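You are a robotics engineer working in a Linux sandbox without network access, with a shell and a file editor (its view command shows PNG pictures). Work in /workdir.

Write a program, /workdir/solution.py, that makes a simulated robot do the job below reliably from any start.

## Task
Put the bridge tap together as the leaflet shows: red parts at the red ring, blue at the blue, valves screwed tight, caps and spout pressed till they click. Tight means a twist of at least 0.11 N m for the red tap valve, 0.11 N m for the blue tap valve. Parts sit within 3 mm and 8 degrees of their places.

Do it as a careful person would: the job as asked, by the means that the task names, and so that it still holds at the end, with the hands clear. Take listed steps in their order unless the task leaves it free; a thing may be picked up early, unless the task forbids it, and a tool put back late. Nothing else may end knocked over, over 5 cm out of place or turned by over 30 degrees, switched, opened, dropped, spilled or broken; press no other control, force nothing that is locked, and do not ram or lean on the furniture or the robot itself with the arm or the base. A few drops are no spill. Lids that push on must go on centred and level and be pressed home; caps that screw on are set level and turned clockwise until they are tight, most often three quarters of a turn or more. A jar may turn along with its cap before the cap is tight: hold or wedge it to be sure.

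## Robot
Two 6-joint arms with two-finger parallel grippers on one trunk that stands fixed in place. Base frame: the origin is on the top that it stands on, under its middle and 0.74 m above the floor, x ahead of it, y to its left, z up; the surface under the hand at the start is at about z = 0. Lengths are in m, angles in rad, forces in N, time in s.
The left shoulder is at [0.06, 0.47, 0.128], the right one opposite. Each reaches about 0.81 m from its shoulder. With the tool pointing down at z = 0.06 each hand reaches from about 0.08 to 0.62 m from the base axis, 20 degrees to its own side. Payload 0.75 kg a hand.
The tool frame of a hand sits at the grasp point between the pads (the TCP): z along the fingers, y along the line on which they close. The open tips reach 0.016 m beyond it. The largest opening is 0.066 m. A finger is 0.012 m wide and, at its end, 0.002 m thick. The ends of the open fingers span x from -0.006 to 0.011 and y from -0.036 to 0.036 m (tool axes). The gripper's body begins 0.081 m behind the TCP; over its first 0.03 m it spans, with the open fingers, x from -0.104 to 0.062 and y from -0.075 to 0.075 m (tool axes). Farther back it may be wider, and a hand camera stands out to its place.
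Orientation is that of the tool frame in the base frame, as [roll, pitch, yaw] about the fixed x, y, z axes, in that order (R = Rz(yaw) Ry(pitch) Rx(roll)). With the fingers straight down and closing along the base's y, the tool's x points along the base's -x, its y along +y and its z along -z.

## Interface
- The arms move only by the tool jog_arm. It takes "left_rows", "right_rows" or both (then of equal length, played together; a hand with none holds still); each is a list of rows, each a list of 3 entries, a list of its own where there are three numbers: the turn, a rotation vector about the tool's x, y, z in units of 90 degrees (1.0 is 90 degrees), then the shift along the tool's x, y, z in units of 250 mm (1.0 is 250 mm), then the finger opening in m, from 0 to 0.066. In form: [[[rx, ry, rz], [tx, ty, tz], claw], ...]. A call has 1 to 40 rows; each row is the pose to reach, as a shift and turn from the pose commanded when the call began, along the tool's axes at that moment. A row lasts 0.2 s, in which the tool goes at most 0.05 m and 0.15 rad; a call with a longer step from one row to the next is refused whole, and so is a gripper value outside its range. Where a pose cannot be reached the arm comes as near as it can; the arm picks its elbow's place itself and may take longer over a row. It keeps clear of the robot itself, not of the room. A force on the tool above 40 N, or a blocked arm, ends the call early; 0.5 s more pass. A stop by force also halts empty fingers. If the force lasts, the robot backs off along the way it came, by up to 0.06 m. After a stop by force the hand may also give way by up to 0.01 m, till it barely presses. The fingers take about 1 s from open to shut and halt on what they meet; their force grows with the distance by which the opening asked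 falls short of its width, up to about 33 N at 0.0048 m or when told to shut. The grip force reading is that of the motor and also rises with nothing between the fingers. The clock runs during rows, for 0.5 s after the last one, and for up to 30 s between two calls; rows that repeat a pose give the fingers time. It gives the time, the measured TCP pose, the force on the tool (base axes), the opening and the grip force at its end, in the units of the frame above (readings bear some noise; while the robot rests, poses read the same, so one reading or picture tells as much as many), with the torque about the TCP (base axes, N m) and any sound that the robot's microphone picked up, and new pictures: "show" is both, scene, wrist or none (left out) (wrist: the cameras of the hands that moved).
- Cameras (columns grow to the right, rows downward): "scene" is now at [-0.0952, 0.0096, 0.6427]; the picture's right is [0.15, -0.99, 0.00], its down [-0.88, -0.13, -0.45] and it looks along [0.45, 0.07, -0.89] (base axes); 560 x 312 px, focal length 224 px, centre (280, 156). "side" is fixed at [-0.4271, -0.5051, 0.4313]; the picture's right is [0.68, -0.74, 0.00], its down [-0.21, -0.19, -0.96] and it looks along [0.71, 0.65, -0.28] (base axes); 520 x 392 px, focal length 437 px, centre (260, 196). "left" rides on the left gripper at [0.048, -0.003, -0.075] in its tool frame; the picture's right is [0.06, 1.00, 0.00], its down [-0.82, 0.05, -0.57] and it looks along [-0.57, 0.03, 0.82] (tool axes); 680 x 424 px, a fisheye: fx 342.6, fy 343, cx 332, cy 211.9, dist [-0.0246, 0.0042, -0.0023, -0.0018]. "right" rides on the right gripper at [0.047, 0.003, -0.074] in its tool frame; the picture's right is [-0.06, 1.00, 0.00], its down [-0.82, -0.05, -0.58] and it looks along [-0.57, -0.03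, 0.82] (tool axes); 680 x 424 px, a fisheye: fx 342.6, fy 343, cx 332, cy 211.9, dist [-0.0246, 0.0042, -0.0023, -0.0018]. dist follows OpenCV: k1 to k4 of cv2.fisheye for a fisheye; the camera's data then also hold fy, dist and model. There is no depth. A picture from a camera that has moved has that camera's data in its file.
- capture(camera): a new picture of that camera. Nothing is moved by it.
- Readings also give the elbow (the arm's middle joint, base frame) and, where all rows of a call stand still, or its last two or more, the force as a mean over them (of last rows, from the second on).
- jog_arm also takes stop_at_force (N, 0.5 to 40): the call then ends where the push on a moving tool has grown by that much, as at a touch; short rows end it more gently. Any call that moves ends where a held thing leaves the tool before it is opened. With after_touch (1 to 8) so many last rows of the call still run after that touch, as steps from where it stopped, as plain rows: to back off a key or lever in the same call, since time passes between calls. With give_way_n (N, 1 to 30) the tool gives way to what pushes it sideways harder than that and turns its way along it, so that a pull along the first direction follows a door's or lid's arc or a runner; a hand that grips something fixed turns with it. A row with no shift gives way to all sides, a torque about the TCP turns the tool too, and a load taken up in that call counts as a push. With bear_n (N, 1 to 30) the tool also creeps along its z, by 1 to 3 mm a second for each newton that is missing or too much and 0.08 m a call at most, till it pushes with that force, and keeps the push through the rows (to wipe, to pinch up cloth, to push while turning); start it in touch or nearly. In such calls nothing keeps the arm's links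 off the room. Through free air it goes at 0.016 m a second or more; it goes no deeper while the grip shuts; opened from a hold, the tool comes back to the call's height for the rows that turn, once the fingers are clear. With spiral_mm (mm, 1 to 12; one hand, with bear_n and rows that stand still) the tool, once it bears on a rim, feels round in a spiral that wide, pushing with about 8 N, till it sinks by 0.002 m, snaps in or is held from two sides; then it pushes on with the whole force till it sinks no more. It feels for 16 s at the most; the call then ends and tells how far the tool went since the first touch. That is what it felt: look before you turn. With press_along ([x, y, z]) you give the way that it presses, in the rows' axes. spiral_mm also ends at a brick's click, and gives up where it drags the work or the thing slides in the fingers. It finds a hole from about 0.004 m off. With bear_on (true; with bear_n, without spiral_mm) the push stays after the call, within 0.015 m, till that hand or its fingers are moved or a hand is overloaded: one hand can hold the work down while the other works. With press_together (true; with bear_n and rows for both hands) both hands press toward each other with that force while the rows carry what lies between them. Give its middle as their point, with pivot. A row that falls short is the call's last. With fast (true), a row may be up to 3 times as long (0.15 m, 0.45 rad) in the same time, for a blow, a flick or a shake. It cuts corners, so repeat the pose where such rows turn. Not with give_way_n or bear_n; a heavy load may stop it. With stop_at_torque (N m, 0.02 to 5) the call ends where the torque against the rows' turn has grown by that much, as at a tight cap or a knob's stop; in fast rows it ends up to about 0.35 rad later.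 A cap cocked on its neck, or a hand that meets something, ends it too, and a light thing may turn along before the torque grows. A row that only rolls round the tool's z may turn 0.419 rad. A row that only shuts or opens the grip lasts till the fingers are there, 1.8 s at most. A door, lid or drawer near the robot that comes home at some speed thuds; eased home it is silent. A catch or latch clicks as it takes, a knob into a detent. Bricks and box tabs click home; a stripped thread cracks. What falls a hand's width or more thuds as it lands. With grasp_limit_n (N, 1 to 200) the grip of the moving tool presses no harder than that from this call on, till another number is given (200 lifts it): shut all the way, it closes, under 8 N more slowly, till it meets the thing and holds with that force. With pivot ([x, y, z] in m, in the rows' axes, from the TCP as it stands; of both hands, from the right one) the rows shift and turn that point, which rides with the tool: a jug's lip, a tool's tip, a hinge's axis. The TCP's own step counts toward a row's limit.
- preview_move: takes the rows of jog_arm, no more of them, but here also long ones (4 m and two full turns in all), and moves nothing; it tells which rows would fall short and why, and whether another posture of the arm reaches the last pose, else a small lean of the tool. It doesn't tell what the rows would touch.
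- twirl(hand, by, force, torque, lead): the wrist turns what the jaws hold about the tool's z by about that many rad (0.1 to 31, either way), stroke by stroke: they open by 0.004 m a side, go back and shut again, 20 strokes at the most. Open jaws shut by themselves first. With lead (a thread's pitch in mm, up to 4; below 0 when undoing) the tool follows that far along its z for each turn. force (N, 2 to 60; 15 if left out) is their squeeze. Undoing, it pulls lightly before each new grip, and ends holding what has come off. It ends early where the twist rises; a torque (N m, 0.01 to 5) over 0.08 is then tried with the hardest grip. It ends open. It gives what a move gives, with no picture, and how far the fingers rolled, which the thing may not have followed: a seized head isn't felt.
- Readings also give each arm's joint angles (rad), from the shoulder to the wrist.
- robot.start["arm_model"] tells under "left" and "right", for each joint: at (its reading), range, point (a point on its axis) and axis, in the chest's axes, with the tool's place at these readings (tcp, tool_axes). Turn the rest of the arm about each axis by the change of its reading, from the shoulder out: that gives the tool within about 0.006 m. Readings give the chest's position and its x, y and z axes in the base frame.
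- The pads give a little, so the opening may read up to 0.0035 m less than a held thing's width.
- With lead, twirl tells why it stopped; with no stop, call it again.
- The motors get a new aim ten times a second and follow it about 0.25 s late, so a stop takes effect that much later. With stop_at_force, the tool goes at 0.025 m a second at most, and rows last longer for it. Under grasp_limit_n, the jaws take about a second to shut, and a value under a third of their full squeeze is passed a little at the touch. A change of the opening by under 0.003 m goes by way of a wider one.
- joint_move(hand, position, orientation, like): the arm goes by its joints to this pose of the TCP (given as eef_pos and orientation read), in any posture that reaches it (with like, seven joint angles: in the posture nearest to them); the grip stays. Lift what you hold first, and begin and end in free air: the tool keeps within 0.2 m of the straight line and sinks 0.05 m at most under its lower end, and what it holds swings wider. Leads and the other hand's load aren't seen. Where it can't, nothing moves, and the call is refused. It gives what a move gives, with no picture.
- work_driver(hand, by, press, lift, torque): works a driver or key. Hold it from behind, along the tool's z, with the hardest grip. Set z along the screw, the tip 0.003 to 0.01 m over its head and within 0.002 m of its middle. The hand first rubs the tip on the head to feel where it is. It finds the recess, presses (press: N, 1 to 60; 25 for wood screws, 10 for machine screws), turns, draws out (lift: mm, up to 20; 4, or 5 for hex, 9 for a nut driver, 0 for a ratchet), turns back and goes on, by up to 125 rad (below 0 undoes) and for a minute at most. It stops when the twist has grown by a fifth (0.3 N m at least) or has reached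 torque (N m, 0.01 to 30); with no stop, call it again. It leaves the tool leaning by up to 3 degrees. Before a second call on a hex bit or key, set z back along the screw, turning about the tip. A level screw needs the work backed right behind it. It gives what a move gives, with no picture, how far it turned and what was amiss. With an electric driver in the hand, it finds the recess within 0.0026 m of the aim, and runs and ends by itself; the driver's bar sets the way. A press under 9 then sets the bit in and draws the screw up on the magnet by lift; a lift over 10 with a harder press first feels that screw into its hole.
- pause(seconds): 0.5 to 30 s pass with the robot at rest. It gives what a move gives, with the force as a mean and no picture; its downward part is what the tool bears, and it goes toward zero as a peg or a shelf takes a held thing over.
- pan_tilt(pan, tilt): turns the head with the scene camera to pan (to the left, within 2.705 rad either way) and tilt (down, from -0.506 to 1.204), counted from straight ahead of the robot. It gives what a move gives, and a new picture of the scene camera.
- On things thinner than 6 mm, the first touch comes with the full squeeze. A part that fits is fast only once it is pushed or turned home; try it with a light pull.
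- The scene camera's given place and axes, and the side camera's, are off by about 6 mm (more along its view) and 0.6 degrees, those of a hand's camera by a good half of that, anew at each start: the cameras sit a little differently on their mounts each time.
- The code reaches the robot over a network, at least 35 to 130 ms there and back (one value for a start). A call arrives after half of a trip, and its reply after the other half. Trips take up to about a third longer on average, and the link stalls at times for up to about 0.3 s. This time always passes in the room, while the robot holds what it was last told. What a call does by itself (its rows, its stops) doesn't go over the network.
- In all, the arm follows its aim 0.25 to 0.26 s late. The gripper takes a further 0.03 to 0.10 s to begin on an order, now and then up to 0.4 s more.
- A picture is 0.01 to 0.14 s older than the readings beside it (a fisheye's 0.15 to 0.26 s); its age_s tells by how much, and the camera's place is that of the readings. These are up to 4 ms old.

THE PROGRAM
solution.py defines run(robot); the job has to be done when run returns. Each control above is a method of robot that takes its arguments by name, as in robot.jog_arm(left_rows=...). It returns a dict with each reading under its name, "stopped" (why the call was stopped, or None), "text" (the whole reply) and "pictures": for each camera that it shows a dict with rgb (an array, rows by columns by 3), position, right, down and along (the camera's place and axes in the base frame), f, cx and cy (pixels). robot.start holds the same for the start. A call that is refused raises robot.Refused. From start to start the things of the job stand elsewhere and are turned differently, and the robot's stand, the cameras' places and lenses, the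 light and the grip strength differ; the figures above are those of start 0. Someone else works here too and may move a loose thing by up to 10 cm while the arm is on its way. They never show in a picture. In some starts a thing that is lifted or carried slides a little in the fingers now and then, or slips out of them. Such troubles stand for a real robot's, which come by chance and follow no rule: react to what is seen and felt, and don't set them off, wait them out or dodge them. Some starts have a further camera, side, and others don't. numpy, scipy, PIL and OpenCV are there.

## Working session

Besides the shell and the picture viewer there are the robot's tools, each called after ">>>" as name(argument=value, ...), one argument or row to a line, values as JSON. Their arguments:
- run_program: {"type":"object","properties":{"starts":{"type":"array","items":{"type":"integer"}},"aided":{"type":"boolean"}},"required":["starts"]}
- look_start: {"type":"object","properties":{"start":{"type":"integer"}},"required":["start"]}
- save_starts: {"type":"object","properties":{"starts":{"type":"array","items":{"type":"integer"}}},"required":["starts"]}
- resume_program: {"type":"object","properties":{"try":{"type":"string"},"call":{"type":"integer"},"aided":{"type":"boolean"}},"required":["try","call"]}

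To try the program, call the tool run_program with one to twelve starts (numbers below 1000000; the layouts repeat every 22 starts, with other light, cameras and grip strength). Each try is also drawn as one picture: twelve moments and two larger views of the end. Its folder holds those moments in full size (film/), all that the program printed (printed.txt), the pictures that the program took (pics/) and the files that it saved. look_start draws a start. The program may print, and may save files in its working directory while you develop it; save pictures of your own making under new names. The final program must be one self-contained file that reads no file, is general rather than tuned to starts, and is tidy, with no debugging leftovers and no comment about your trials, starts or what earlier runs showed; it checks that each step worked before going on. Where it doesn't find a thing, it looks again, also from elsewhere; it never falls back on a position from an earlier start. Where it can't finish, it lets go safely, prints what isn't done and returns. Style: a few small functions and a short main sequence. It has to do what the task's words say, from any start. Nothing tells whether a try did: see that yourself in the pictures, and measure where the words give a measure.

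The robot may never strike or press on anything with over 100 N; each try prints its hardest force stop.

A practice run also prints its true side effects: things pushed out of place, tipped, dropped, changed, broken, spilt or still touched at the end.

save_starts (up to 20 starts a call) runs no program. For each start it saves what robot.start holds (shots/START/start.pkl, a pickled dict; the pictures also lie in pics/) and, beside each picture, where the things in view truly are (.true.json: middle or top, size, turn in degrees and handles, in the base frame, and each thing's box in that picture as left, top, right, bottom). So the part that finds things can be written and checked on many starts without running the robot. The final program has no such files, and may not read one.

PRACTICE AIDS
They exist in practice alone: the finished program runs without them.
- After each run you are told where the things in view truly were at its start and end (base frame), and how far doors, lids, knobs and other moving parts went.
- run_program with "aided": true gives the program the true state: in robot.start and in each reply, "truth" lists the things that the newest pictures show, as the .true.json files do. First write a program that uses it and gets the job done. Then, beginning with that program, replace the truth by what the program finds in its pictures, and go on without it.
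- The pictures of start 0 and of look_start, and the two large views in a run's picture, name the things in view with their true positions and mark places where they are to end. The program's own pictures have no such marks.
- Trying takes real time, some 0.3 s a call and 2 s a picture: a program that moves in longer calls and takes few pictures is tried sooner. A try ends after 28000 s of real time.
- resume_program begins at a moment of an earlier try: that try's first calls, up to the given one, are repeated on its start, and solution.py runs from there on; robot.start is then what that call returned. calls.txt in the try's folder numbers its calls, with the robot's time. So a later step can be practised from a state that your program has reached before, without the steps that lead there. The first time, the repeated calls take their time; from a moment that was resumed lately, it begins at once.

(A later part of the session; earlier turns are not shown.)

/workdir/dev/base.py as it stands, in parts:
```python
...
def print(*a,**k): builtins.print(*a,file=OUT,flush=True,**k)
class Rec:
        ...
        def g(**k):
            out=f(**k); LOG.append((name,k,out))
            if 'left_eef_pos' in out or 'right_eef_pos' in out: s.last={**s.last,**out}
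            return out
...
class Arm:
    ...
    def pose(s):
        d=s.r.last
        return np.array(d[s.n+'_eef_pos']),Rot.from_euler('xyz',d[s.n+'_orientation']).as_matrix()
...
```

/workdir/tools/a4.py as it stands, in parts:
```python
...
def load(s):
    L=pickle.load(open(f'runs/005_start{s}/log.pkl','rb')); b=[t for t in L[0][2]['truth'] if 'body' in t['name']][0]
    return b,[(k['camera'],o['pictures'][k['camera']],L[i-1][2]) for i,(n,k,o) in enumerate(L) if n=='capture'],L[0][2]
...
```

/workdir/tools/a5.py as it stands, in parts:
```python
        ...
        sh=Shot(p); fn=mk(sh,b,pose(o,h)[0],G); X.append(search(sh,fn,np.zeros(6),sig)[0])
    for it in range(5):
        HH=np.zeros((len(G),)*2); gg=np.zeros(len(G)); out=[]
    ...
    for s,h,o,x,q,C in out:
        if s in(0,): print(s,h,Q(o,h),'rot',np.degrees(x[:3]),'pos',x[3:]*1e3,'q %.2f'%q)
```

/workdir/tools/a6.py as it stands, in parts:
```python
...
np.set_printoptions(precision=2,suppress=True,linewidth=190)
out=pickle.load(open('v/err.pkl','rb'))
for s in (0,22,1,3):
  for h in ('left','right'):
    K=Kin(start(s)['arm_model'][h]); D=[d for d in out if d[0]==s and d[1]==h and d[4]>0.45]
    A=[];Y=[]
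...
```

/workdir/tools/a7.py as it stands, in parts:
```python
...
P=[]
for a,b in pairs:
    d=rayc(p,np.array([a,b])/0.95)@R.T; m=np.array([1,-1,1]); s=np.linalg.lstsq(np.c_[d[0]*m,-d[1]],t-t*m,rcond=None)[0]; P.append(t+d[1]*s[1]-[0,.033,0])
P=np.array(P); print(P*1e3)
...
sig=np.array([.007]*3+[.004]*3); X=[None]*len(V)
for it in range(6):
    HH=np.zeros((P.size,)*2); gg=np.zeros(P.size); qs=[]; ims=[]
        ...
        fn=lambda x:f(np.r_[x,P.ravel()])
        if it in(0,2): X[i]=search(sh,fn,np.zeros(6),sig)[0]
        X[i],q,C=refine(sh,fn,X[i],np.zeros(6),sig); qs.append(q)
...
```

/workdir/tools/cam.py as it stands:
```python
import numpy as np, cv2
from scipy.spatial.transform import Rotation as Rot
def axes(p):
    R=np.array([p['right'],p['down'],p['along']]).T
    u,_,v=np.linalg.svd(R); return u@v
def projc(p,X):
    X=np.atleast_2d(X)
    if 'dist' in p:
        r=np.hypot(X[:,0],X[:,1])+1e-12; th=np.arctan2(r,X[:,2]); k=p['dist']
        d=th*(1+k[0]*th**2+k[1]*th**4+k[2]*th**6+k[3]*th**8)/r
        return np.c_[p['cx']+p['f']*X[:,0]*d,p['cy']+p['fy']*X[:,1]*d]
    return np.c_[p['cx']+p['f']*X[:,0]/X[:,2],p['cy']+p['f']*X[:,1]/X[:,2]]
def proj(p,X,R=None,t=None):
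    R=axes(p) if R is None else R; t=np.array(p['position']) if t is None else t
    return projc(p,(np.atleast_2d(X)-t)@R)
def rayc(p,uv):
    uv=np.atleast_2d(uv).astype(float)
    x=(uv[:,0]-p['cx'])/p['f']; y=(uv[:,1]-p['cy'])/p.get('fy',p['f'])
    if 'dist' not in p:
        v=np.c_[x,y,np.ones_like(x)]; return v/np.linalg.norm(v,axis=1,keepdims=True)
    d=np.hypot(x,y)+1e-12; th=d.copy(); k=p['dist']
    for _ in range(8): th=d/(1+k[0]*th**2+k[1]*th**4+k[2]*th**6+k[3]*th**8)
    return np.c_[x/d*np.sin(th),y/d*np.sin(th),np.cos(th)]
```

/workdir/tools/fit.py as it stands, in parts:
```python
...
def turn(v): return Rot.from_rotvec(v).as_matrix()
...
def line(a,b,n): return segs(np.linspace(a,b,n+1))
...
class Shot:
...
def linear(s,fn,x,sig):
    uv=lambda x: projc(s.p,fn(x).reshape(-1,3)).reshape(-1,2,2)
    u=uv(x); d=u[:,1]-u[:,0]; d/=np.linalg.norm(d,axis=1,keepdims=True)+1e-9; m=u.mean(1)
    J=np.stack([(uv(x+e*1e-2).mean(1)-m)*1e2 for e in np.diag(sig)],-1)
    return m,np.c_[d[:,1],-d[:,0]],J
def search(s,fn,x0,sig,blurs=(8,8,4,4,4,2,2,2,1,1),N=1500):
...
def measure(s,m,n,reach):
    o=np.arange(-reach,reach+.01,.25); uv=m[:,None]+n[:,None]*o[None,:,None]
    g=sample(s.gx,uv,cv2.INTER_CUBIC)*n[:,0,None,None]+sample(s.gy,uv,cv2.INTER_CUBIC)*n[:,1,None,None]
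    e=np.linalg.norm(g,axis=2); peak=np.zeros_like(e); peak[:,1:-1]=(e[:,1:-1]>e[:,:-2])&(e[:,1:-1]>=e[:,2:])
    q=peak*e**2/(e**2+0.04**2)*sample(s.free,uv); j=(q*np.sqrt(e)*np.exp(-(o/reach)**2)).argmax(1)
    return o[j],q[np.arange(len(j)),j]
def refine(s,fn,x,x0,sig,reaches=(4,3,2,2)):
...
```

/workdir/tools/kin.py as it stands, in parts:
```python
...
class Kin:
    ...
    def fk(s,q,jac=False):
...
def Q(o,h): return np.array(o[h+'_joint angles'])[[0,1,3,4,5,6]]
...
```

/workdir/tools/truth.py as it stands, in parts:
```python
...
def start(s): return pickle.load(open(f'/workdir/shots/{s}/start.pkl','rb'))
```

View /workdir/v/a.png

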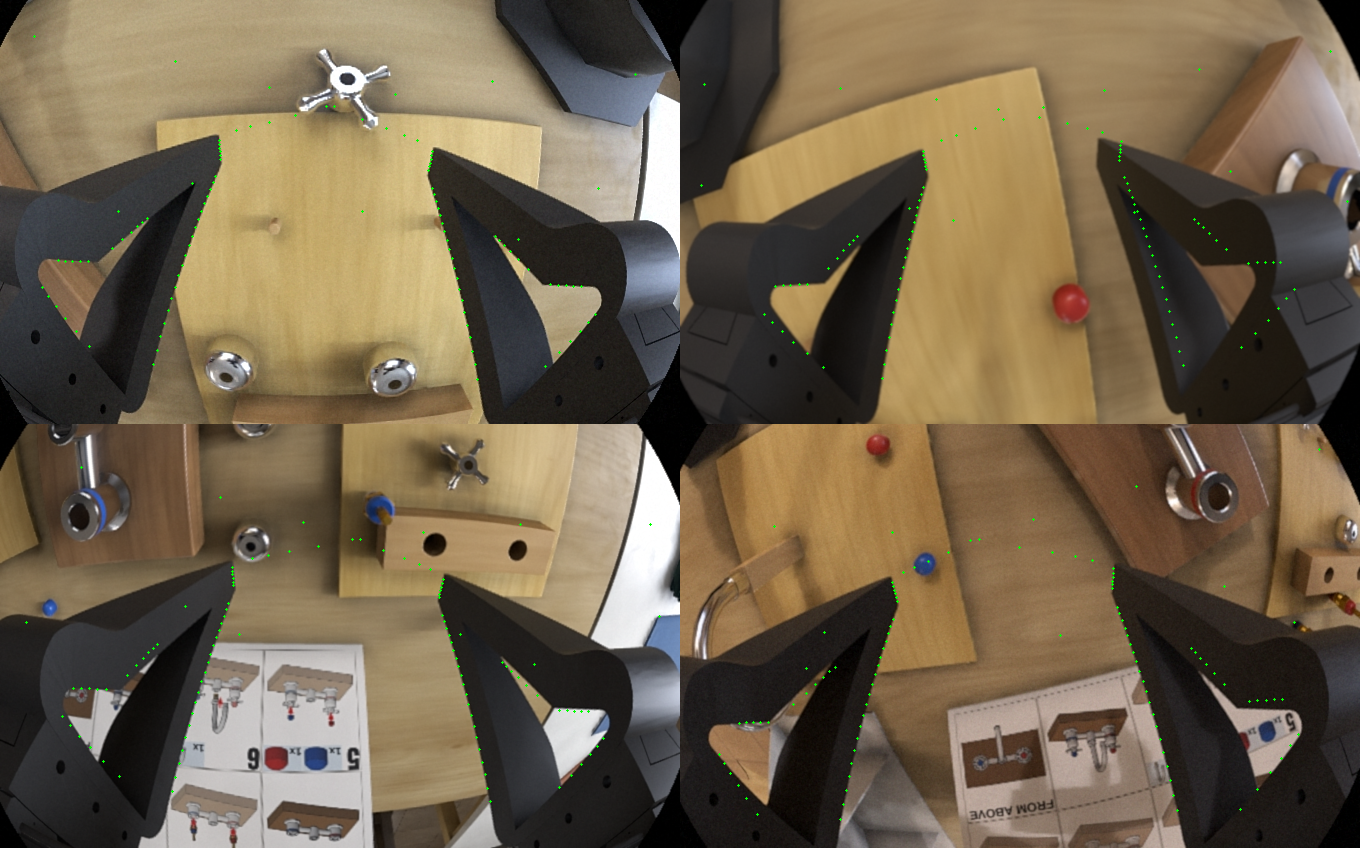

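```bash
cd /workdir; python3 - <<'E'
s=open('tools/a7.py').read()
s=s.replace("for a,b in pairs:","for (a,b),y in zip(pairs,[25,0.5,0.5,6,15,22,8,8,8]):")
s=s.replace("s=np.linalg.lstsq(np.c_[d[0]*m,-d[1]],t-t*m,rcond=None)[0]; P.append(t+d[1]*s[1]-[0,.033,0])","e=(d[0]*m+d[1])/2; P.append(t*[1,0,1]+e*(.033+y/1e3)/e[1]-[0,.033,0])")
s=s.replace("range(6):","range(9):").replace("it==5","it==8").replace("it<5","it<8").replace("it in(0,2)","it in(0,2,5)")
open('tools/a7.py','w').write(s)
E
time python3 tools/a7.py
```

```text
[ 0.05 -0.   -0.08] [-0.49 -0.46  1.46] (array([ 0.05,  0.  , -0.08]), array([[-0.06, -0.82, -0.57],
       [ 1.  , -0.05, -0.03],
       [-0.  , -0.58,  0.82]]))
[[ 14.08  25.   -24.23]
 [  7.49   0.5   18.52]
 [ -2.55   0.5   18.87]
 [-24.14   6.   -51.25]
 [ -4.83  15.    -8.05]
 [ -5.89  22.   -26.19]
 [ 17.45   8.   -49.14]
 [ 17.02   8.   -53.45]
 [  1.77   8.   -52.55]]
0.46649907397536855 0.3713772534432287 [-0.6  -2.07  0.21 -0.45  0.02  2.18] [2.35 1.32 2.05 2.88 2.22 3.27]
0.5115361085289672 0.4112348112687963 [-0.9  -1.29  0.11 -0.88 -0.02  2.19] [2.43 1.74 2.16 2.89 2.13 3.21]
0.5709929991274969 0.4463877416082401 [-1.   -2.68  0.4  -0.67  0.02  1.38] [2.59 1.83 2.44 2.84 2.11 3.38]
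0.6952595913722279 0.5418150867009468 [-0.89 -1.16  0.55 -0.62  0.04  1.07] [2.72 2.45 2.55 2.91 2.11 3.53]
0.7522196835537003 0.6397864037931666 [-0.71 -0.71  0.49 -0.22  0.04  0.52] [2.86 2.71 2.73 2.96 2.14 3.68]
0.777497873759373 0.6403977139677577 [-0.68 -0.55  0.51 -0.2   0.04  0.38] [2.99 2.89 2.79 2.97 2.15 3.66]
0.7946668150293645 0.662717056364123 [-0.73 -0.37  0.52 -0.25  0.04  0.38] [3.06 3.   2.8  2.97 2.16 3.64]
0.823631627484305 0.7173167585897656 [-0.85 -0.22  0.48 -0.32  0.02  0.39] [3.17 3.2  2.82 2.98 2.18 3.64]
0.8444139758403031 0.7446407417562968 [-0.92 -0.05  0.48 -0.33  0.02  0.33] [3.22 3.24 2.82 2.96 2.17 3.61]
[[ 16.34  21.59 -25.87]
 [  7.32   1.39  19.73]
 [ -2.54   0.79  18.21]
 [-25.96   6.91 -50.6 ]
 [  0.92   6.27  -9.33]
 [  9.34   7.3  -42.45]
 [ 16.32   7.13 -49.67]
 [ 16.8    8.74 -55.05]
 [  1.57   8.36 -55.21]]
4 left [ 0.11  1.6  -2.31] [ 0.14  0.16 -0.34] 0.8982981314200369
4 right [ 2.49  0.84 -5.15] [-0.09  0.19  0.23] 0.785237709876234
4 left [ 0.42  1.54 -2.33] [ 0.08  0.07 -0.36] 0.8156832546766833
4 right [ 2.69  0.84 -5.39] [-0.05  0.19  0.2 ] 0.7538803441268724
0 left [ 2.15  1.37 -1.43] [-0.24  0.02  0.14] 0.7636902631214109
0 right [ 9.15  0.14 -4.73] [-0.05  0.16  0.13] 0.7639599716513683
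1 left [ 3.51 -0.04 -5.37] [-0.04 -0.13  0.05] 0.8711822597543425
1 right [ 3.23 -0.28  1.32] [-0.12 -0.3   0.09] 0.8003228981783602
3 left [ 1.08 -0.69 -3.74] [ 0.14 -0.05 -0.18] 0.8717631856016947
3 right [-2.04  3.23  8.17] [-0.29 -0.23  0.26] 0.8368662937003261
4 left [ 0.62  2.08 -2.7 ] [ 0.16  0.2  -0.36] 0.8752462717686802
4 right [ 2.37  0.88 -5.42] [-0.13  0.22  0.22] 0.7695662097750049
22 left [-1.23 -4.13  1.67] [ 0.1   0.22 -0.07] 0.8742719701646229
22 right [-3.25  2.37  3.66] [-0.26  0.27 -0.15] 0.7912387853383499
real	1m3.028s
user	1m32.385s
sys	0m0.999s
```

View /workdir/v/a.png

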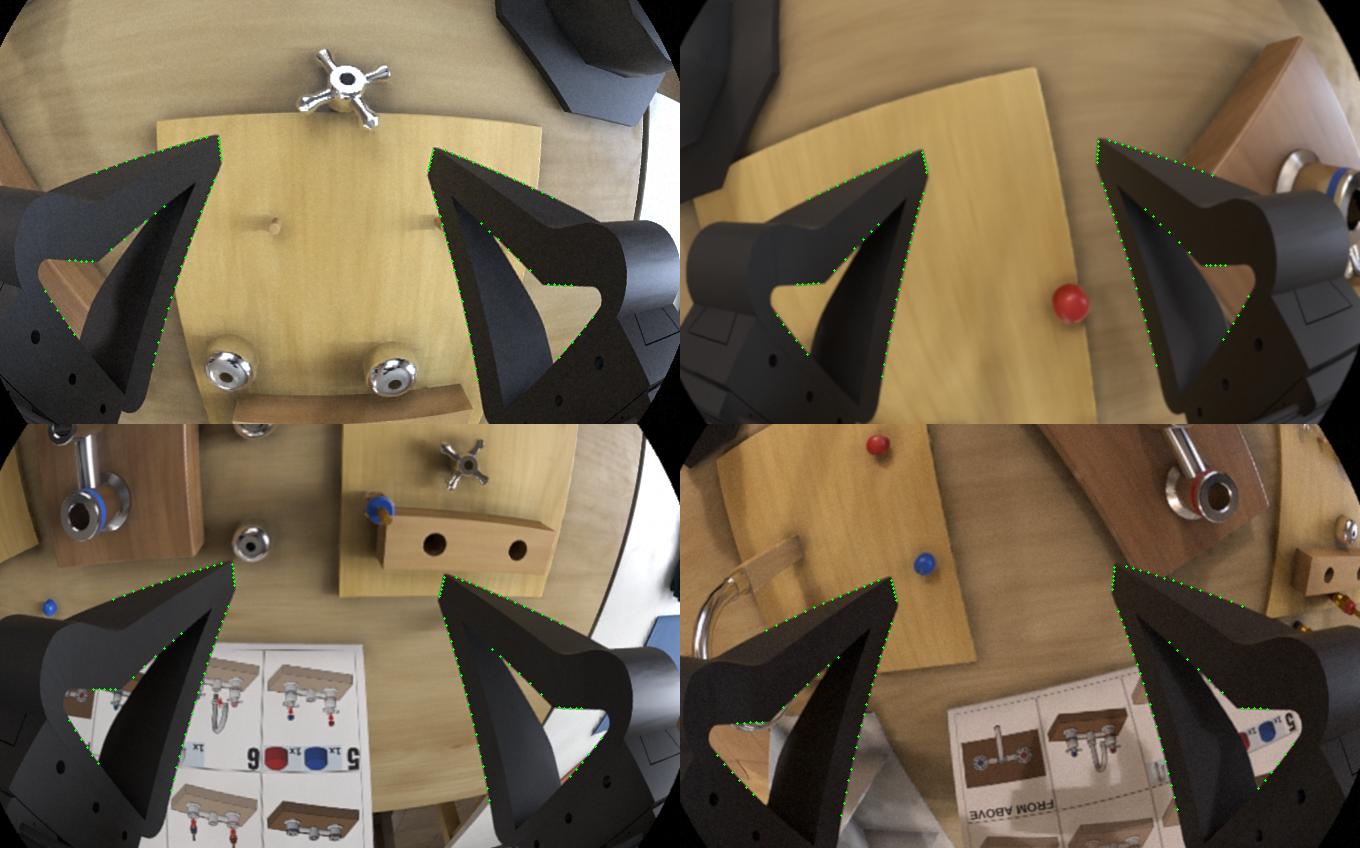

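```bash
cd /workdir; cat > tools/a8.py <<'E'
import sys,pickle,time; sys.path.insert(0,'/workdir/tools')
from fit import *; from kin import *; from mont import *; from truth import start
np.set_printoptions(precision=2,suppress=True,linewidth=190)
def mount(p,o,h):
    t,R=pose(o,h); return R.T@(np.array(p['position'])-t),R.T@axes(p)
L=pickle.load(open('runs/006_start4/log.pkl','rb'))
V=[(4,h,p,o) for n,k,o in L[4:18] for h,p in o['pictures'].items()]
print([ (v[1],v[3][v[1]+'_grip_width']) for v in V])
P=np.array([[14,17,-15],[7.3,1.9,18.5],[6.5,1.3,19.6],[-2,.8,18.3],[-3.5,1,16],[-24,6.4,-45],[5,6.8,-26],[9,7.2,-41],[10,7.3,-43],[15.8,7.1,-49],[15.5,8.7,-55],[3,8.4,-55.2]])*1e-3
N=[14,6,20,5,5,6]
def fingers(P,w):
    S=np.vstack([line(P[2*i],P[2*i+1],n) for i,n in enumerate(N[:6 if w>0.05 else 3])])+[0,w/2,0]
    return np.vstack([S,S*[1,-1,1]])
G={}
for v in V+[(s,h,start(s)['pictures'][h],start(s)) for s in range(40) for h in('left','right')]: G.setdefault(v[:2],[]).append(v[2:])
K={(0,'left'):(.88,1.68,-.5,-.29),(0,'right'):(7.71,.16,0,.46),(22,'left'):(-1.89,-3.61,.03,.29),(22,'right'):(-4.23,2.75,-.31,.69),(1,'left'):(2.21,0,.15,-.14),(1,'right'):(2.53,-.94,-.18,-.22),(3,'left'):(.69,-1.81,.19,.15),(3,'right'):(-1.8,2.76,-.4,-.29)}
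sig=np.array([.005]*3+[.003,.003,.004]); X={}
for it in range(8):
    HH=np.zeros((P.size,)*2); gg=np.zeros(P.size); qs=[]
    for key,vs in G.items():
        H=0;g=0
        for j,(p,o) in enumerate(vs):
            h=key[1]; sh=Shot(p,1); t,R=mount(p,o,h); w=o[h+'_grip_width']
            f=lambda y:((fingers(y[6:].reshape(-1,3),w)-y[3:6])@turn(y[:3])-t)@R
            fn=lambda x:f(np.r_[x,P.ravel()])
            if j==0:
                if it==0: X[key]=search(sh,fn,np.zeros(6),sig)[0]
                X[key],q,C=refine(sh,fn,X[key],np.zeros(6),sig); qs.append(q)
            m,n,J=linear(sh,f,np.r_[X[key],P.ravel()],np.r_[sig,np.full(P.size,1e-3)]); A=np.einsum('ni,nip->np',n,J); d,wt=measure(sh,m,n,4); wt=wt/(1+(d/2)**2)/4*(4 if len(vs)>1 else 1)
            H=H+A.T@(A*wt[:,None]); g=g+A.T@(wt*d)
        H[:6,:6]+=np.eye(6); g[:6]-=X[key]/sig
        if key in K:
            for i,v,sd in zip((3,4,0,1),np.array(K[key])*[1e-3,1e-3,.01745,.01745],(1e-4,1e-4,.002,.002)):
                H[i,i]+=(sig[i]/sd)**2; g[i]+=(v-X[key][i])*sig[i]/sd**2
        Km=H[6:,:6]@np.linalg.inv(H[:6,:6]); HH+=H[6:,6:]-Km@H[:6,6:]; gg+=g[6:]-Km@g[:6]
    XX=np.array(list(X.values())); print(np.mean(qs),np.min(qs),XX.mean(0)*1e3,XX.std(0)*1e3)
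    if it<7: P=P+np.linalg.solve(HH+np.eye(P.size)*.3,gg).reshape(-1,3)*1e-3
print((P*1e3).round(1).tolist())
for k in K: print(k,X[k][3:]*1e3,np.degrees(X[k][:3]),K[k])
E
time python3 tools/a8.py; sed -i 's/^G=np.array(\[72.5.*/G=np.array([75,86,20,86.3,10.3, 94.4,16,94,9.3, 38.7,41,27.3,135,79.8, 82,76.5,20.3])*1e-3/; s/range(5)/range(3)/; s/if s in(0,)/if s in()/' tools/a5.py; python3 tools/a5.py | tail -2
```

```text
[('left', 0.066), ('right', 0.066), ('left', 0.055), ('right', 0.055), ('left', 0.045), ('right', 0.045), ('left', 0.036), ('right', 0.036), ('left', 0.028), ('right', 0.028), ('left', 0.02), ('right', 0.02), ('left', 0.01), ('right', 0.01)]
0.8198050812983311 0.6623654184166032 [-0.85 -2.77  0.4  -0.5   0.06  0.38] [2.75 2.31 2.25 2.98 2.21 3.58]
0.8452416513639924 0.7579605311704534 [-0.88  0.27  0.4  -1.12  0.06  0.44] [2.92 2.59 2.34 2.93 2.17 3.54]
0.8431476508470102 0.7474036659153859 [-0.86  0.29  0.4  -1.11  0.06  0.13] [2.88 2.56 2.34 2.93 2.17 3.53]
0.842250065857456 0.7392749134831927 [-0.86  0.27  0.39 -1.11  0.06  0.04] [2.86 2.55 2.33 2.93 2.17 3.53]
0.8427987333148014 0.7438299623598065 [-0.86  0.28  0.39 -1.11  0.06  0.01] [2.85 2.54 2.34 2.93 2.17 3.53]
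0.8418588750420988 0.7442502188276683 [-0.87  0.27  0.39 -1.11  0.06  0.  ] [2.86 2.54 2.33 2.92 2.17 3.53]
0.8424050438412557 0.744474837659797 [-0.86  0.28  0.39 -1.11  0.06  0.  ] [2.86 2.55 2.33 2.92 2.17 3.53]
0.8424993834726004 0.7445916778483043 [-0.86  0.27  0.39 -1.11  0.06 -0.  ] [2.86 2.54 2.34 2.92 2.17 3.53]
[[14.0, 15.3, -15.7], [7.0, 1.2, 18.1], [7.0, 0.1, 16.0], [-1.6, 0.1, 15.9], [-2.3, 0.1, 15.7], [-24.4, 6.2, -45.1], [6.5, 3.8, -26.1], [8.2, 7.0, -40.9], [9.4, 6.6, -43.6], [15.2, 7.1, -49.6], [15.2, 7.9, -55.8], [3.2, 7.6, -55.9]]
(0, 'left') [ 1.33  1.57 -1.72] [-0.21  0.02  0.13] (0.88, 1.68, -0.5, -0.29)
(0, 'right') [ 8.44  0.03 -4.89] [-0.06  0.09  0.08] (7.71, 0.16, 0, 0.46)
(22, 'left') [-1.7  -4.08  1.48] [ 0.05  0.2  -0.09] (-1.89, -3.61, 0.03, 0.29)
(22, 'right') [-3.62  2.76  3.49] [-0.16  0.21 -0.08] (-4.23, 2.75, -0.31, 0.69)
(1, 'left') [ 2.49  0.06 -5.71] [-0.03 -0.08  0.05] (2.21, 0, 0.15, -0.14)
(1, 'right') [ 2.02 -0.25  0.72] [-0.1  -0.25  0.07] (2.53, -0.94, -0.18, -0.22)
(3, 'left') [ 0.23 -0.63 -4.03] [ 0.11 -0.01 -0.16] (0.69, -1.81, 0.19, 0.15)
(3, 'right') [-3.06  3.27  7.53] [-0.27 -0.18  0.24] (-1.8, 2.76, -0.4, -0.29)
sp zo ro zi ri | zco rco zci rci | zb zf rf a b | zr1 zr2 rr 
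 [ 74.98  86.1   20.13  86.33  10.29  94.44  16.01  94.     9.35  38.84  45.35  27.25 135.    79.73  82.57  75.93  19.85] 0.5813210481457002
real	0m37.224s
user	0m47.689s
sys	0m0.803s
```

```bash
cd /workdir; cat > tools/ak.py <<'E'
import numpy as np
from scipy.spatial.transform import Rotation as Rot
L1,L2,L3,B=np.hypot(.3,.06),.3,.1997,np.arctan2(.06,.3)
def ik(p,R,h,near):
    w=p-R[:,2]*L3-[.06,.47 if h=='left' else -.47,.128]; d=np.linalg.norm(w)
    bend=np.arccos(np.clip((d*d-L1*L1-L2*L2)/(2*L1*L2),-1,1))
    lean=np.arctan2(np.hypot(*w[:2]),w[2])-np.arctan2(L2*np.sin(bend),L1+L2*np.cos(bend))
    a=np.arctan2(w[1],w[0]); W=Rot.from_euler('ZY',[a,lean+bend]).as_matrix().T@R
    return np.r_[a,lean-B,bend+B,Rot.from_matrix(W).as_euler('ZYZ')]
SG={'left':np.array([-1,1,1,-1,1,-1]),'right':np.ones(6)}
E
cat > tools/a9.py <<'E'
import sys,pickle,glob; sys.path.insert(0,'/workdir/tools')
from kin import *; from ak import *
np.set_printoptions(precision=1,suppress=True,linewidth=170)
D=[]
for ri,f in enumerate(sorted(glob.glob('runs/00[456]*/log.pkl'))):
  L=pickle.load(open(f,'rb'))
  for h in('left','right'):
    cp=None; qp=None
    for i,(n,k,o) in enumerate(L):
        if n=='joint_move' and k['hand']==h: cp=np.array(k['position']); cR=Rot.from_euler('xyz',k['orientation']).as_matrix(); continue
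        elif n=='jog_arm' and h+'_rows' in k and cp is not None:
            P=[(cp,cR)]+[(cp+cR@np.array(r[1])*.25,cR@Rot.from_rotvec(np.array(r[0])*np.pi/2).as_matrix()) for r in k[h+'_rows']]; cp,cR=P[-1]
        else: continue
        qs=np.array([ik(*a,h,None) for a in P]); dq=np.diff(qs,axis=0); dq=dq[np.abs(dq).sum(1)>1e-6]
        if not len(dq): continue
        p,R=pose(o,h); qm=ik(p,R,h,None); q=Q(o,h)*SG[h]
        D.append((qs[-1],dq[-1],q-qs[-1],q-qm,np.full(6,ri*2+(h=='left'))))
D=np.array(D); print('read-ik',D[:,3].mean(0)*1e3,D[:,3].std(0)*1e3)
q=D[:,0]; r=L1*np.sin(q[:,1]+B)+L2*np.sin(q[:,1]+q[:,2])
for j in range(6):
    for s in(1,-1):
        k=D[:,1,j]*s>(0.04 if j in(1,2) else 0.015); A=np.c_[np.ones(k.sum()),r[k]-.45]; y=D[k,2,j]*1e3
        c=np.linalg.lstsq(A,y,rcond=None)[0]; e=y-A@c; print(j,s,k.sum(),c,'sd',e.std().round(1),np.array([e[D[k,4,0]==g].mean() if (D[k,4,0]==g).any() else 0 for g in range(12)]))
E
python3 tools/a9.py
```

```text
read-ik [ 0.1  1.9 -2.3  0.1  0.8  0.1] [0.7 1.  1.6 0.9 1.5 1.2]
0 1 36 [-2.2  8.4] sd 4.7 [-7.5  0.7  1.9  4.1  1.   0.6  1.9 -1.4  2.   0.2 -2.3  0.7]
0 -1 35 [  0.1 -22.5] sd 2.5 [-0.7 -0.3  2.3  2.3 -0.6 -0.9  1.3  1.6  0.3 -0.3 -0.3 -5.2]
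1 1 43 [4.8 9.7] sd 4.7 [-2.3  1.6 -1.5 -3.5  0.1  7.9 -3.1  1.8  5.7  0.9 -3.4  2.4]
1 -1 34 [33.8 78.5] sd 3.3 [-6.3  2.7  1.3  0.4 -1.  -0.7 -3.7  2.9  0.4  0.7  0.  -1.1]
2 1 39 [-2.3 13.3] sd 4.3 [-1.3  0.5 -3.  -0.   0.7 -1.   3.5  1.2  0.7 -1.7 -3.6  0. ]
2 -1 43 [16.8  8. ] sd 8.4 [-3.1 -0.7  3.9  0.1 -1.8 -7.8  5.7 -3.4 -5.6  0.6  6.9 13. ]
3 1 45 [-3.7  9.6] sd 2.4 [-0.4  2.5  0.6  0.4  0.5 -0.6 -0.4 -0.  -1.2 -0.3 -2.7  0.8]
3 -1 53 [  3.5 -10.5] sd 2.6 [-3.8  3.4 -0.4  0.1  1.   2.3 -1.  -2.9  1.2  0.1 -0.5 -1. ]
4 1 55 [-3.8  0.1] sd 4.5 [ 0.8 -1.9 -1.7  0.2  0.2  3.2 -1.7  0.4  2.9 -2.4 -2.  -1.1]
4 -1 46 [ 4.5 -6.7] sd 3.2 [-1.6  0.9  0.9  0.7  0.2  2.3 -2.9 -0.9  0.2  0.6 -0.6  0. ]
5 1 69 [-4.1  2.7] sd 3.2 [-5.5 -0.6  0.2  2.7 -1.   0.5 -0.1  1.4 -0.8  0.5 -0.9  2.4]
5 -1 73 [  4.1 -12.7] sd 2.5 [-1.2  0.4 -1.5  1.4  0.4  0.2 -0.2  1.9 -0.7  0.4 -0.7 -5.7]
```

```bash
cd /workdir; mkdir -p src; cat > src/10_geometry.py <<'E'
import itertools

import cv2
import numpy as np
from scipy import ndimage
from scipy.optimize import least_squares
from scipy.spatial.transform import Rotation

MM = 1e-3
DEG = np.pi / 180
UP = np.array([0.0, 0.0, 1.0])


class Trouble(Exception):
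    """A step did not work out."""


# ---------------------------------------------------------------- poses (4 x 4 matrices)

def frame(place=(0, 0, 0), turn=(0, 0, 0)):
    """The pose with this origin and rotation vector; takes stacks as well."""
    place, turn = np.broadcast_arrays(np.asarray(place, float), np.asarray(turn, float))
    pose = np.zeros(place.shape[:-1] + (4, 4))
    pose[..., :3, :3] = Rotation.from_rotvec(turn.reshape(-1, 3).copy()).as_matrix().reshape(place.shape + (3,))
    pose[..., :3, 3], pose[..., 3, 3] = place, 1
    return pose


def about(axis, angle):
    return frame(turn=np.multiply.outer(angle, np.eye(3)["xyz".index(axis)]))


def inverse(pose):
    return np.linalg.inv(pose)


def origin(pose):
    return pose[..., :3, 3]


def apply(pose, points):
    return np.asarray(points) @ pose[:3, :3].T + pose[:3, 3]


def nudged(pose, change):
    """The pose shifted by change[:3] and turned about its own origin by change[3:]."""
    out = frame(turn=change[3:]) @ pose
    out[:3, 3] = origin(pose) + change[:3]
    return out


def difference(pose, other):
    """The change that nudges other onto pose."""
    turn = Rotation.from_matrix(pose[:3, :3] @ other[:3, :3].T).as_rotvec()
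    return np.r_[origin(pose) - origin(other), turn]


def length(vectors):
    return np.linalg.norm(vectors, axis=-1)


def unit(vectors):
    return vectors / (length(vectors)[..., None] + 1e-12)


def bearing(vector):
    return np.arctan2(vector[..., 1], vector[..., 0])


def lean(pose):
    """The angle between a pose's z axis and the vertical."""
    return np.arccos(np.clip(pose[..., 2, 2], -1, 1))


def wrapped(angle, period=2 * np.pi):
    return (angle + period / 2) % period - period / 2
E
cat > tools/a10.py <<'E'
import sys,pickle,time; sys.path.insert(0,'/workdir/tools')
from fit import *; from kin import *; from truth import start
from scipy.optimize import least_squares
np.set_printoptions(precision=2,suppress=True,linewidth=190)
out=pickle.load(open('v/err.pkl','rb'))
C={(0,'left'):[1.33,1.57,-1.72,-.21,.02,.13],(0,'right'):[8.44,.03,-4.89,-.06,.09,.08],(22,'left'):[-1.7,-4.08,1.48,.05,.2,-.09],(22,'right'):[-3.62,2.76,3.49,-.16,.21,-.08],(1,'left'):[2.49,.06,-5.71,-.03,-.08,.05],(1,'right'):[2.02,-.25,.72,-.1,-.25,.07],(3,'left'):[.23,-.63,-4.03,.11,0,-.16],(3,'right'):[-3.06,3.27,7.53,-.27,-.18,.24]}
for s in (0,22,1,3):
  for h in ('left','right'):
    K=Kin(start(s)['arm_model'][h]); D=[d for d in out if d[0]==s and d[1]==h and d[4]>0.45]
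    A=[];Y=[]
    for d in D:
        p,R,J=K.fk(Q(d[2],h),True); M=np.zeros((6,6)); M[:3,:3]=R; M[3:,3:]=R
        g=J[3:,3:].T@R[:,1]
        A.append(np.hstack([J,M,np.eye(6)[:,:3],J[:,3:5]*g[:2]])); Y.append(np.r_[d[3][3:],d[3][:3]]-M@(np.array(C[s,h])*np.repeat([1e-3,.01745],3)))
    A=np.array(A);Y=np.array(Y); W=np.array([1,1,1,.1,.1,.1])*1e3
    for nm,sg in (('joint',np.r_[[.05]*6,[.0003]*3,[.002]*3,[.0001]*3,1e-5,1e-5]),('+flex',np.r_[[.05]*6,[.0003]*3,[.002]*3,[.0001]*3,.02,.02]),('+base',np.r_[[.05]*6,[.0003]*3,[.002]*3,[.02]*3,.02,.02])):
        r=least_squares(lambda x:np.r_[((A@x-Y)*W).ravel(),x/sg*.7],np.zeros(17),loss='soft_l1',x_scale=sg); e=A@r.x-Y
        print(s,h[0],nm,'%.1f'%r.cost,'dq',np.degrees(r.x[:6]),'tool',r.x[6:9]*1e3,'base',r.x[12:15]*1e3,'flex',r.x[15:]*1e3,'mad',1.48*np.median(abs(e),0)*1e3)
E
python3 tools/a10.py
```

```text
0 l joint 21.4 dq [ 1.51  0.53 -1.35 -4.55  1.01  2.25] tool [-0.29  0.39 -0.07] base [-0.   -0.03  0.01] flex [-0. -0.] mad [0.6  0.86 0.58 6.08 6.8  5.53]
0 l +flex 20.8 dq [ 1.51  0.55 -1.38 -4.56  1.08  2.26] tool [ 0.04  0.38 -0.07] base [-0.   -0.03  0.01] flex [-1.8  -2.94] mad [0.59 1.09 0.6  6.62 6.97 5.52]
0 l +base 16.6 dq [ 1.25  0.07  0.31 -4.61 -0.03  2.01] tool [0.06 0.25 0.02] base [-1.22 -3.94  5.26] flex [-2.86 -3.04] mad [0.44 0.42 0.41 4.43 7.08 3.22]
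0 r joint 15.2 dq [ 0.66 -0.45 -0.01  0.26 -1.3   1.54] tool [-0.35  0.06 -0.03] base [-0. -0.  0.] flex [ 0. -0.] mad [0.56 0.62 0.75 6.09 4.09 3.18]
0 r +flex 15.1 dq [ 0.66 -0.45 -0.02  0.26 -1.28  1.54] tool [-0.31  0.06 -0.03] base [-0. -0.  0.] flex [ 0.54 -0.79] mad [0.52 0.47 0.76 6.3  4.38 3.19]
0 r +base 14.8 dq [ 0.31 -0.16 -0.15  0.25 -1.47  1.2 ] tool [-0.33  0.06 -0.02] base [-3.15 -0.75  1.78] flex [ 0.1  -0.93] mad [0.33 0.45 0.7  6.41 3.99 2.93]
22 l joint 15.0 dq [ 1.41  0.68 -1.44 -4.57  1.14  2.21] tool [-0.05  0.41 -0.08] base [-0.   -0.02  0.01] flex [ 0. -0.] mad [0.57 0.67 0.54 4.79 5.86 3.74]
22 l +flex 14.9 dq [ 1.41  0.69 -1.44 -4.58  1.15  2.21] tool [-0.09  0.41 -0.08] base [-0.   -0.02  0.01] flex [ 0.81 -0.16] mad [0.56 0.65 0.54 4.79 5.74 3.7 ]
22 l +base 12.5 dq [ 1.25  0.39 -0.21 -4.61  0.28  2.06] tool [-0.07  0.32  0.  ] base [-0.69 -2.6   4.22] flex [0.1  0.13] mad [0.45 0.4  0.49 3.31 5.41 3.02]
22 r joint 17.2 dq [ 0.71 -0.5   0.05  0.16 -1.41  1.36] tool [-0.2  -0.03 -0.01] base [-0.   -0.01 -0.  ] flex [0. 0.] mad [0.52 0.51 0.75 9.03 4.45 4.01]
22 r +flex 17.2 dq [ 0.71 -0.5   0.05  0.16 -1.41  1.36] tool [-0.33 -0.03 -0.01] base [-0.   -0.01 -0.  ] flex [0.82 0.78] mad [0.52 0.52 0.75 8.93 4.44 4.06]
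22 r +base 16.7 dq [ 0.33 -0.12 -0.14  0.16 -1.64  0.98] tool [-0.34 -0.03 -0.  ] base [-3.5  -1.12  2.25] flex [0.21 0.58] mad [0.37 0.43 0.76 9.3  4.83 4.17]
1 l joint 12.3 dq [-0.29  0.79 -1.94 -0.63  3.01 -4.02] tool [-0.3   0.05 -0.13] base [ 0.02 -0.02  0.01] flex [ 0. -0.] mad [0.36 0.84 0.26 3.71 2.32 2.61]
1 l +flex 12.2 dq [-0.29  0.82 -2.   -0.63  3.08 -4.02] tool [-0.14  0.04 -0.12] base [ 0.02 -0.02  0.01] flex [-0.65 -1.62] mad [0.34 0.86 0.25 3.75 2.73 2.68]
1 l +base 6.7 dq [ 0.85  0.24 -0.55 -0.64  2.31 -2.87] tool [-0.06 -0.09 -0.02] base [10.87  2.19  2.18] flex [-0.69 -0.92] mad [0.19 0.22 0.36 3.   2.37 1.98]
1 r joint 7.6 dq [ 0.97  0.62 -0.64 -2.7   0.17 -0.05] tool [ 0.43 -0.63  0.01] base [ 0.    0.02 -0.  ] flex [0. 0.] mad [0.29 0.35 0.77 2.33 1.86 3.04]
1 r +flex 7.2 dq [ 0.97  0.61 -0.63 -2.7   0.13 -0.05] tool [ 0.08 -0.64  0.01] base [ 0.    0.02 -0.  ] flex [2.11 2.39] mad [0.3  0.24 0.75 2.53 2.39 3.07]
1 r +base 5.0 dq [ 0.35 -0.07  0.13 -2.71  0.11 -0.67] tool [ 0.08 -0.56  0.01] base [-3.36  5.16 -1.93] flex [2.15 1.98] mad [0.29 0.21 0.23 2.23 2.12 3.1 ]
3 l joint 17.7 dq [ 0.91  1.63 -2.58 -3.85  2.88 -1.22] tool [ 0.36 -1.01 -0.05] base [ 0.01 -0.02  0.01] flex [0. 0.] mad [0.25 0.5  1.05 3.96 5.06 3.62]
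3 l +flex 17.2 dq [ 0.9   1.61 -2.56 -3.84  2.83 -1.22] tool [ 0.04 -1.01 -0.05] base [ 0.02 -0.02  0.01] flex [2.33 2.16] mad [0.31 0.42 1.03 3.98 4.52 3.69]
3 l +base 13.9 dq [ 0.48  0.61 -0.64 -3.87  1.99 -1.64] tool [ 0.1  -1.02 -0.01] base [-0.99 -5.99  1.53] flex [2.57 2.51] mad [0.31 0.34 0.88 4.24 4.38 3.  ]
3 r joint 14.1 dq [ 1.03 -0.17  0.11 -1.68 -1.74  2.06] tool [ 1.05 -0.39  0.01] base [-0.   -0.01 -0.01] flex [ 0. -0.] mad [0.5  0.38 0.59 4.54 3.27 3.14]
3 r +flex 13.6 dq [ 1.03 -0.18  0.12 -1.68 -1.75  2.06] tool [ 0.41 -0.39  0.01] base [-0.   -0.01 -0.01] flex [4.18 2.95] mad [0.38 0.39 0.59 4.84 4.13 3.24]
3 r +base 13.1 dq [ 0.9  -0.32 -0.51 -1.68 -1.03  1.92] tool [ 0.39 -0.4  -0.04] base [-0.92  1.03 -4.68] flex [4.11 2.67] mad [0.31 0.38 0.64 4.76 3.82 3.7 ]
```

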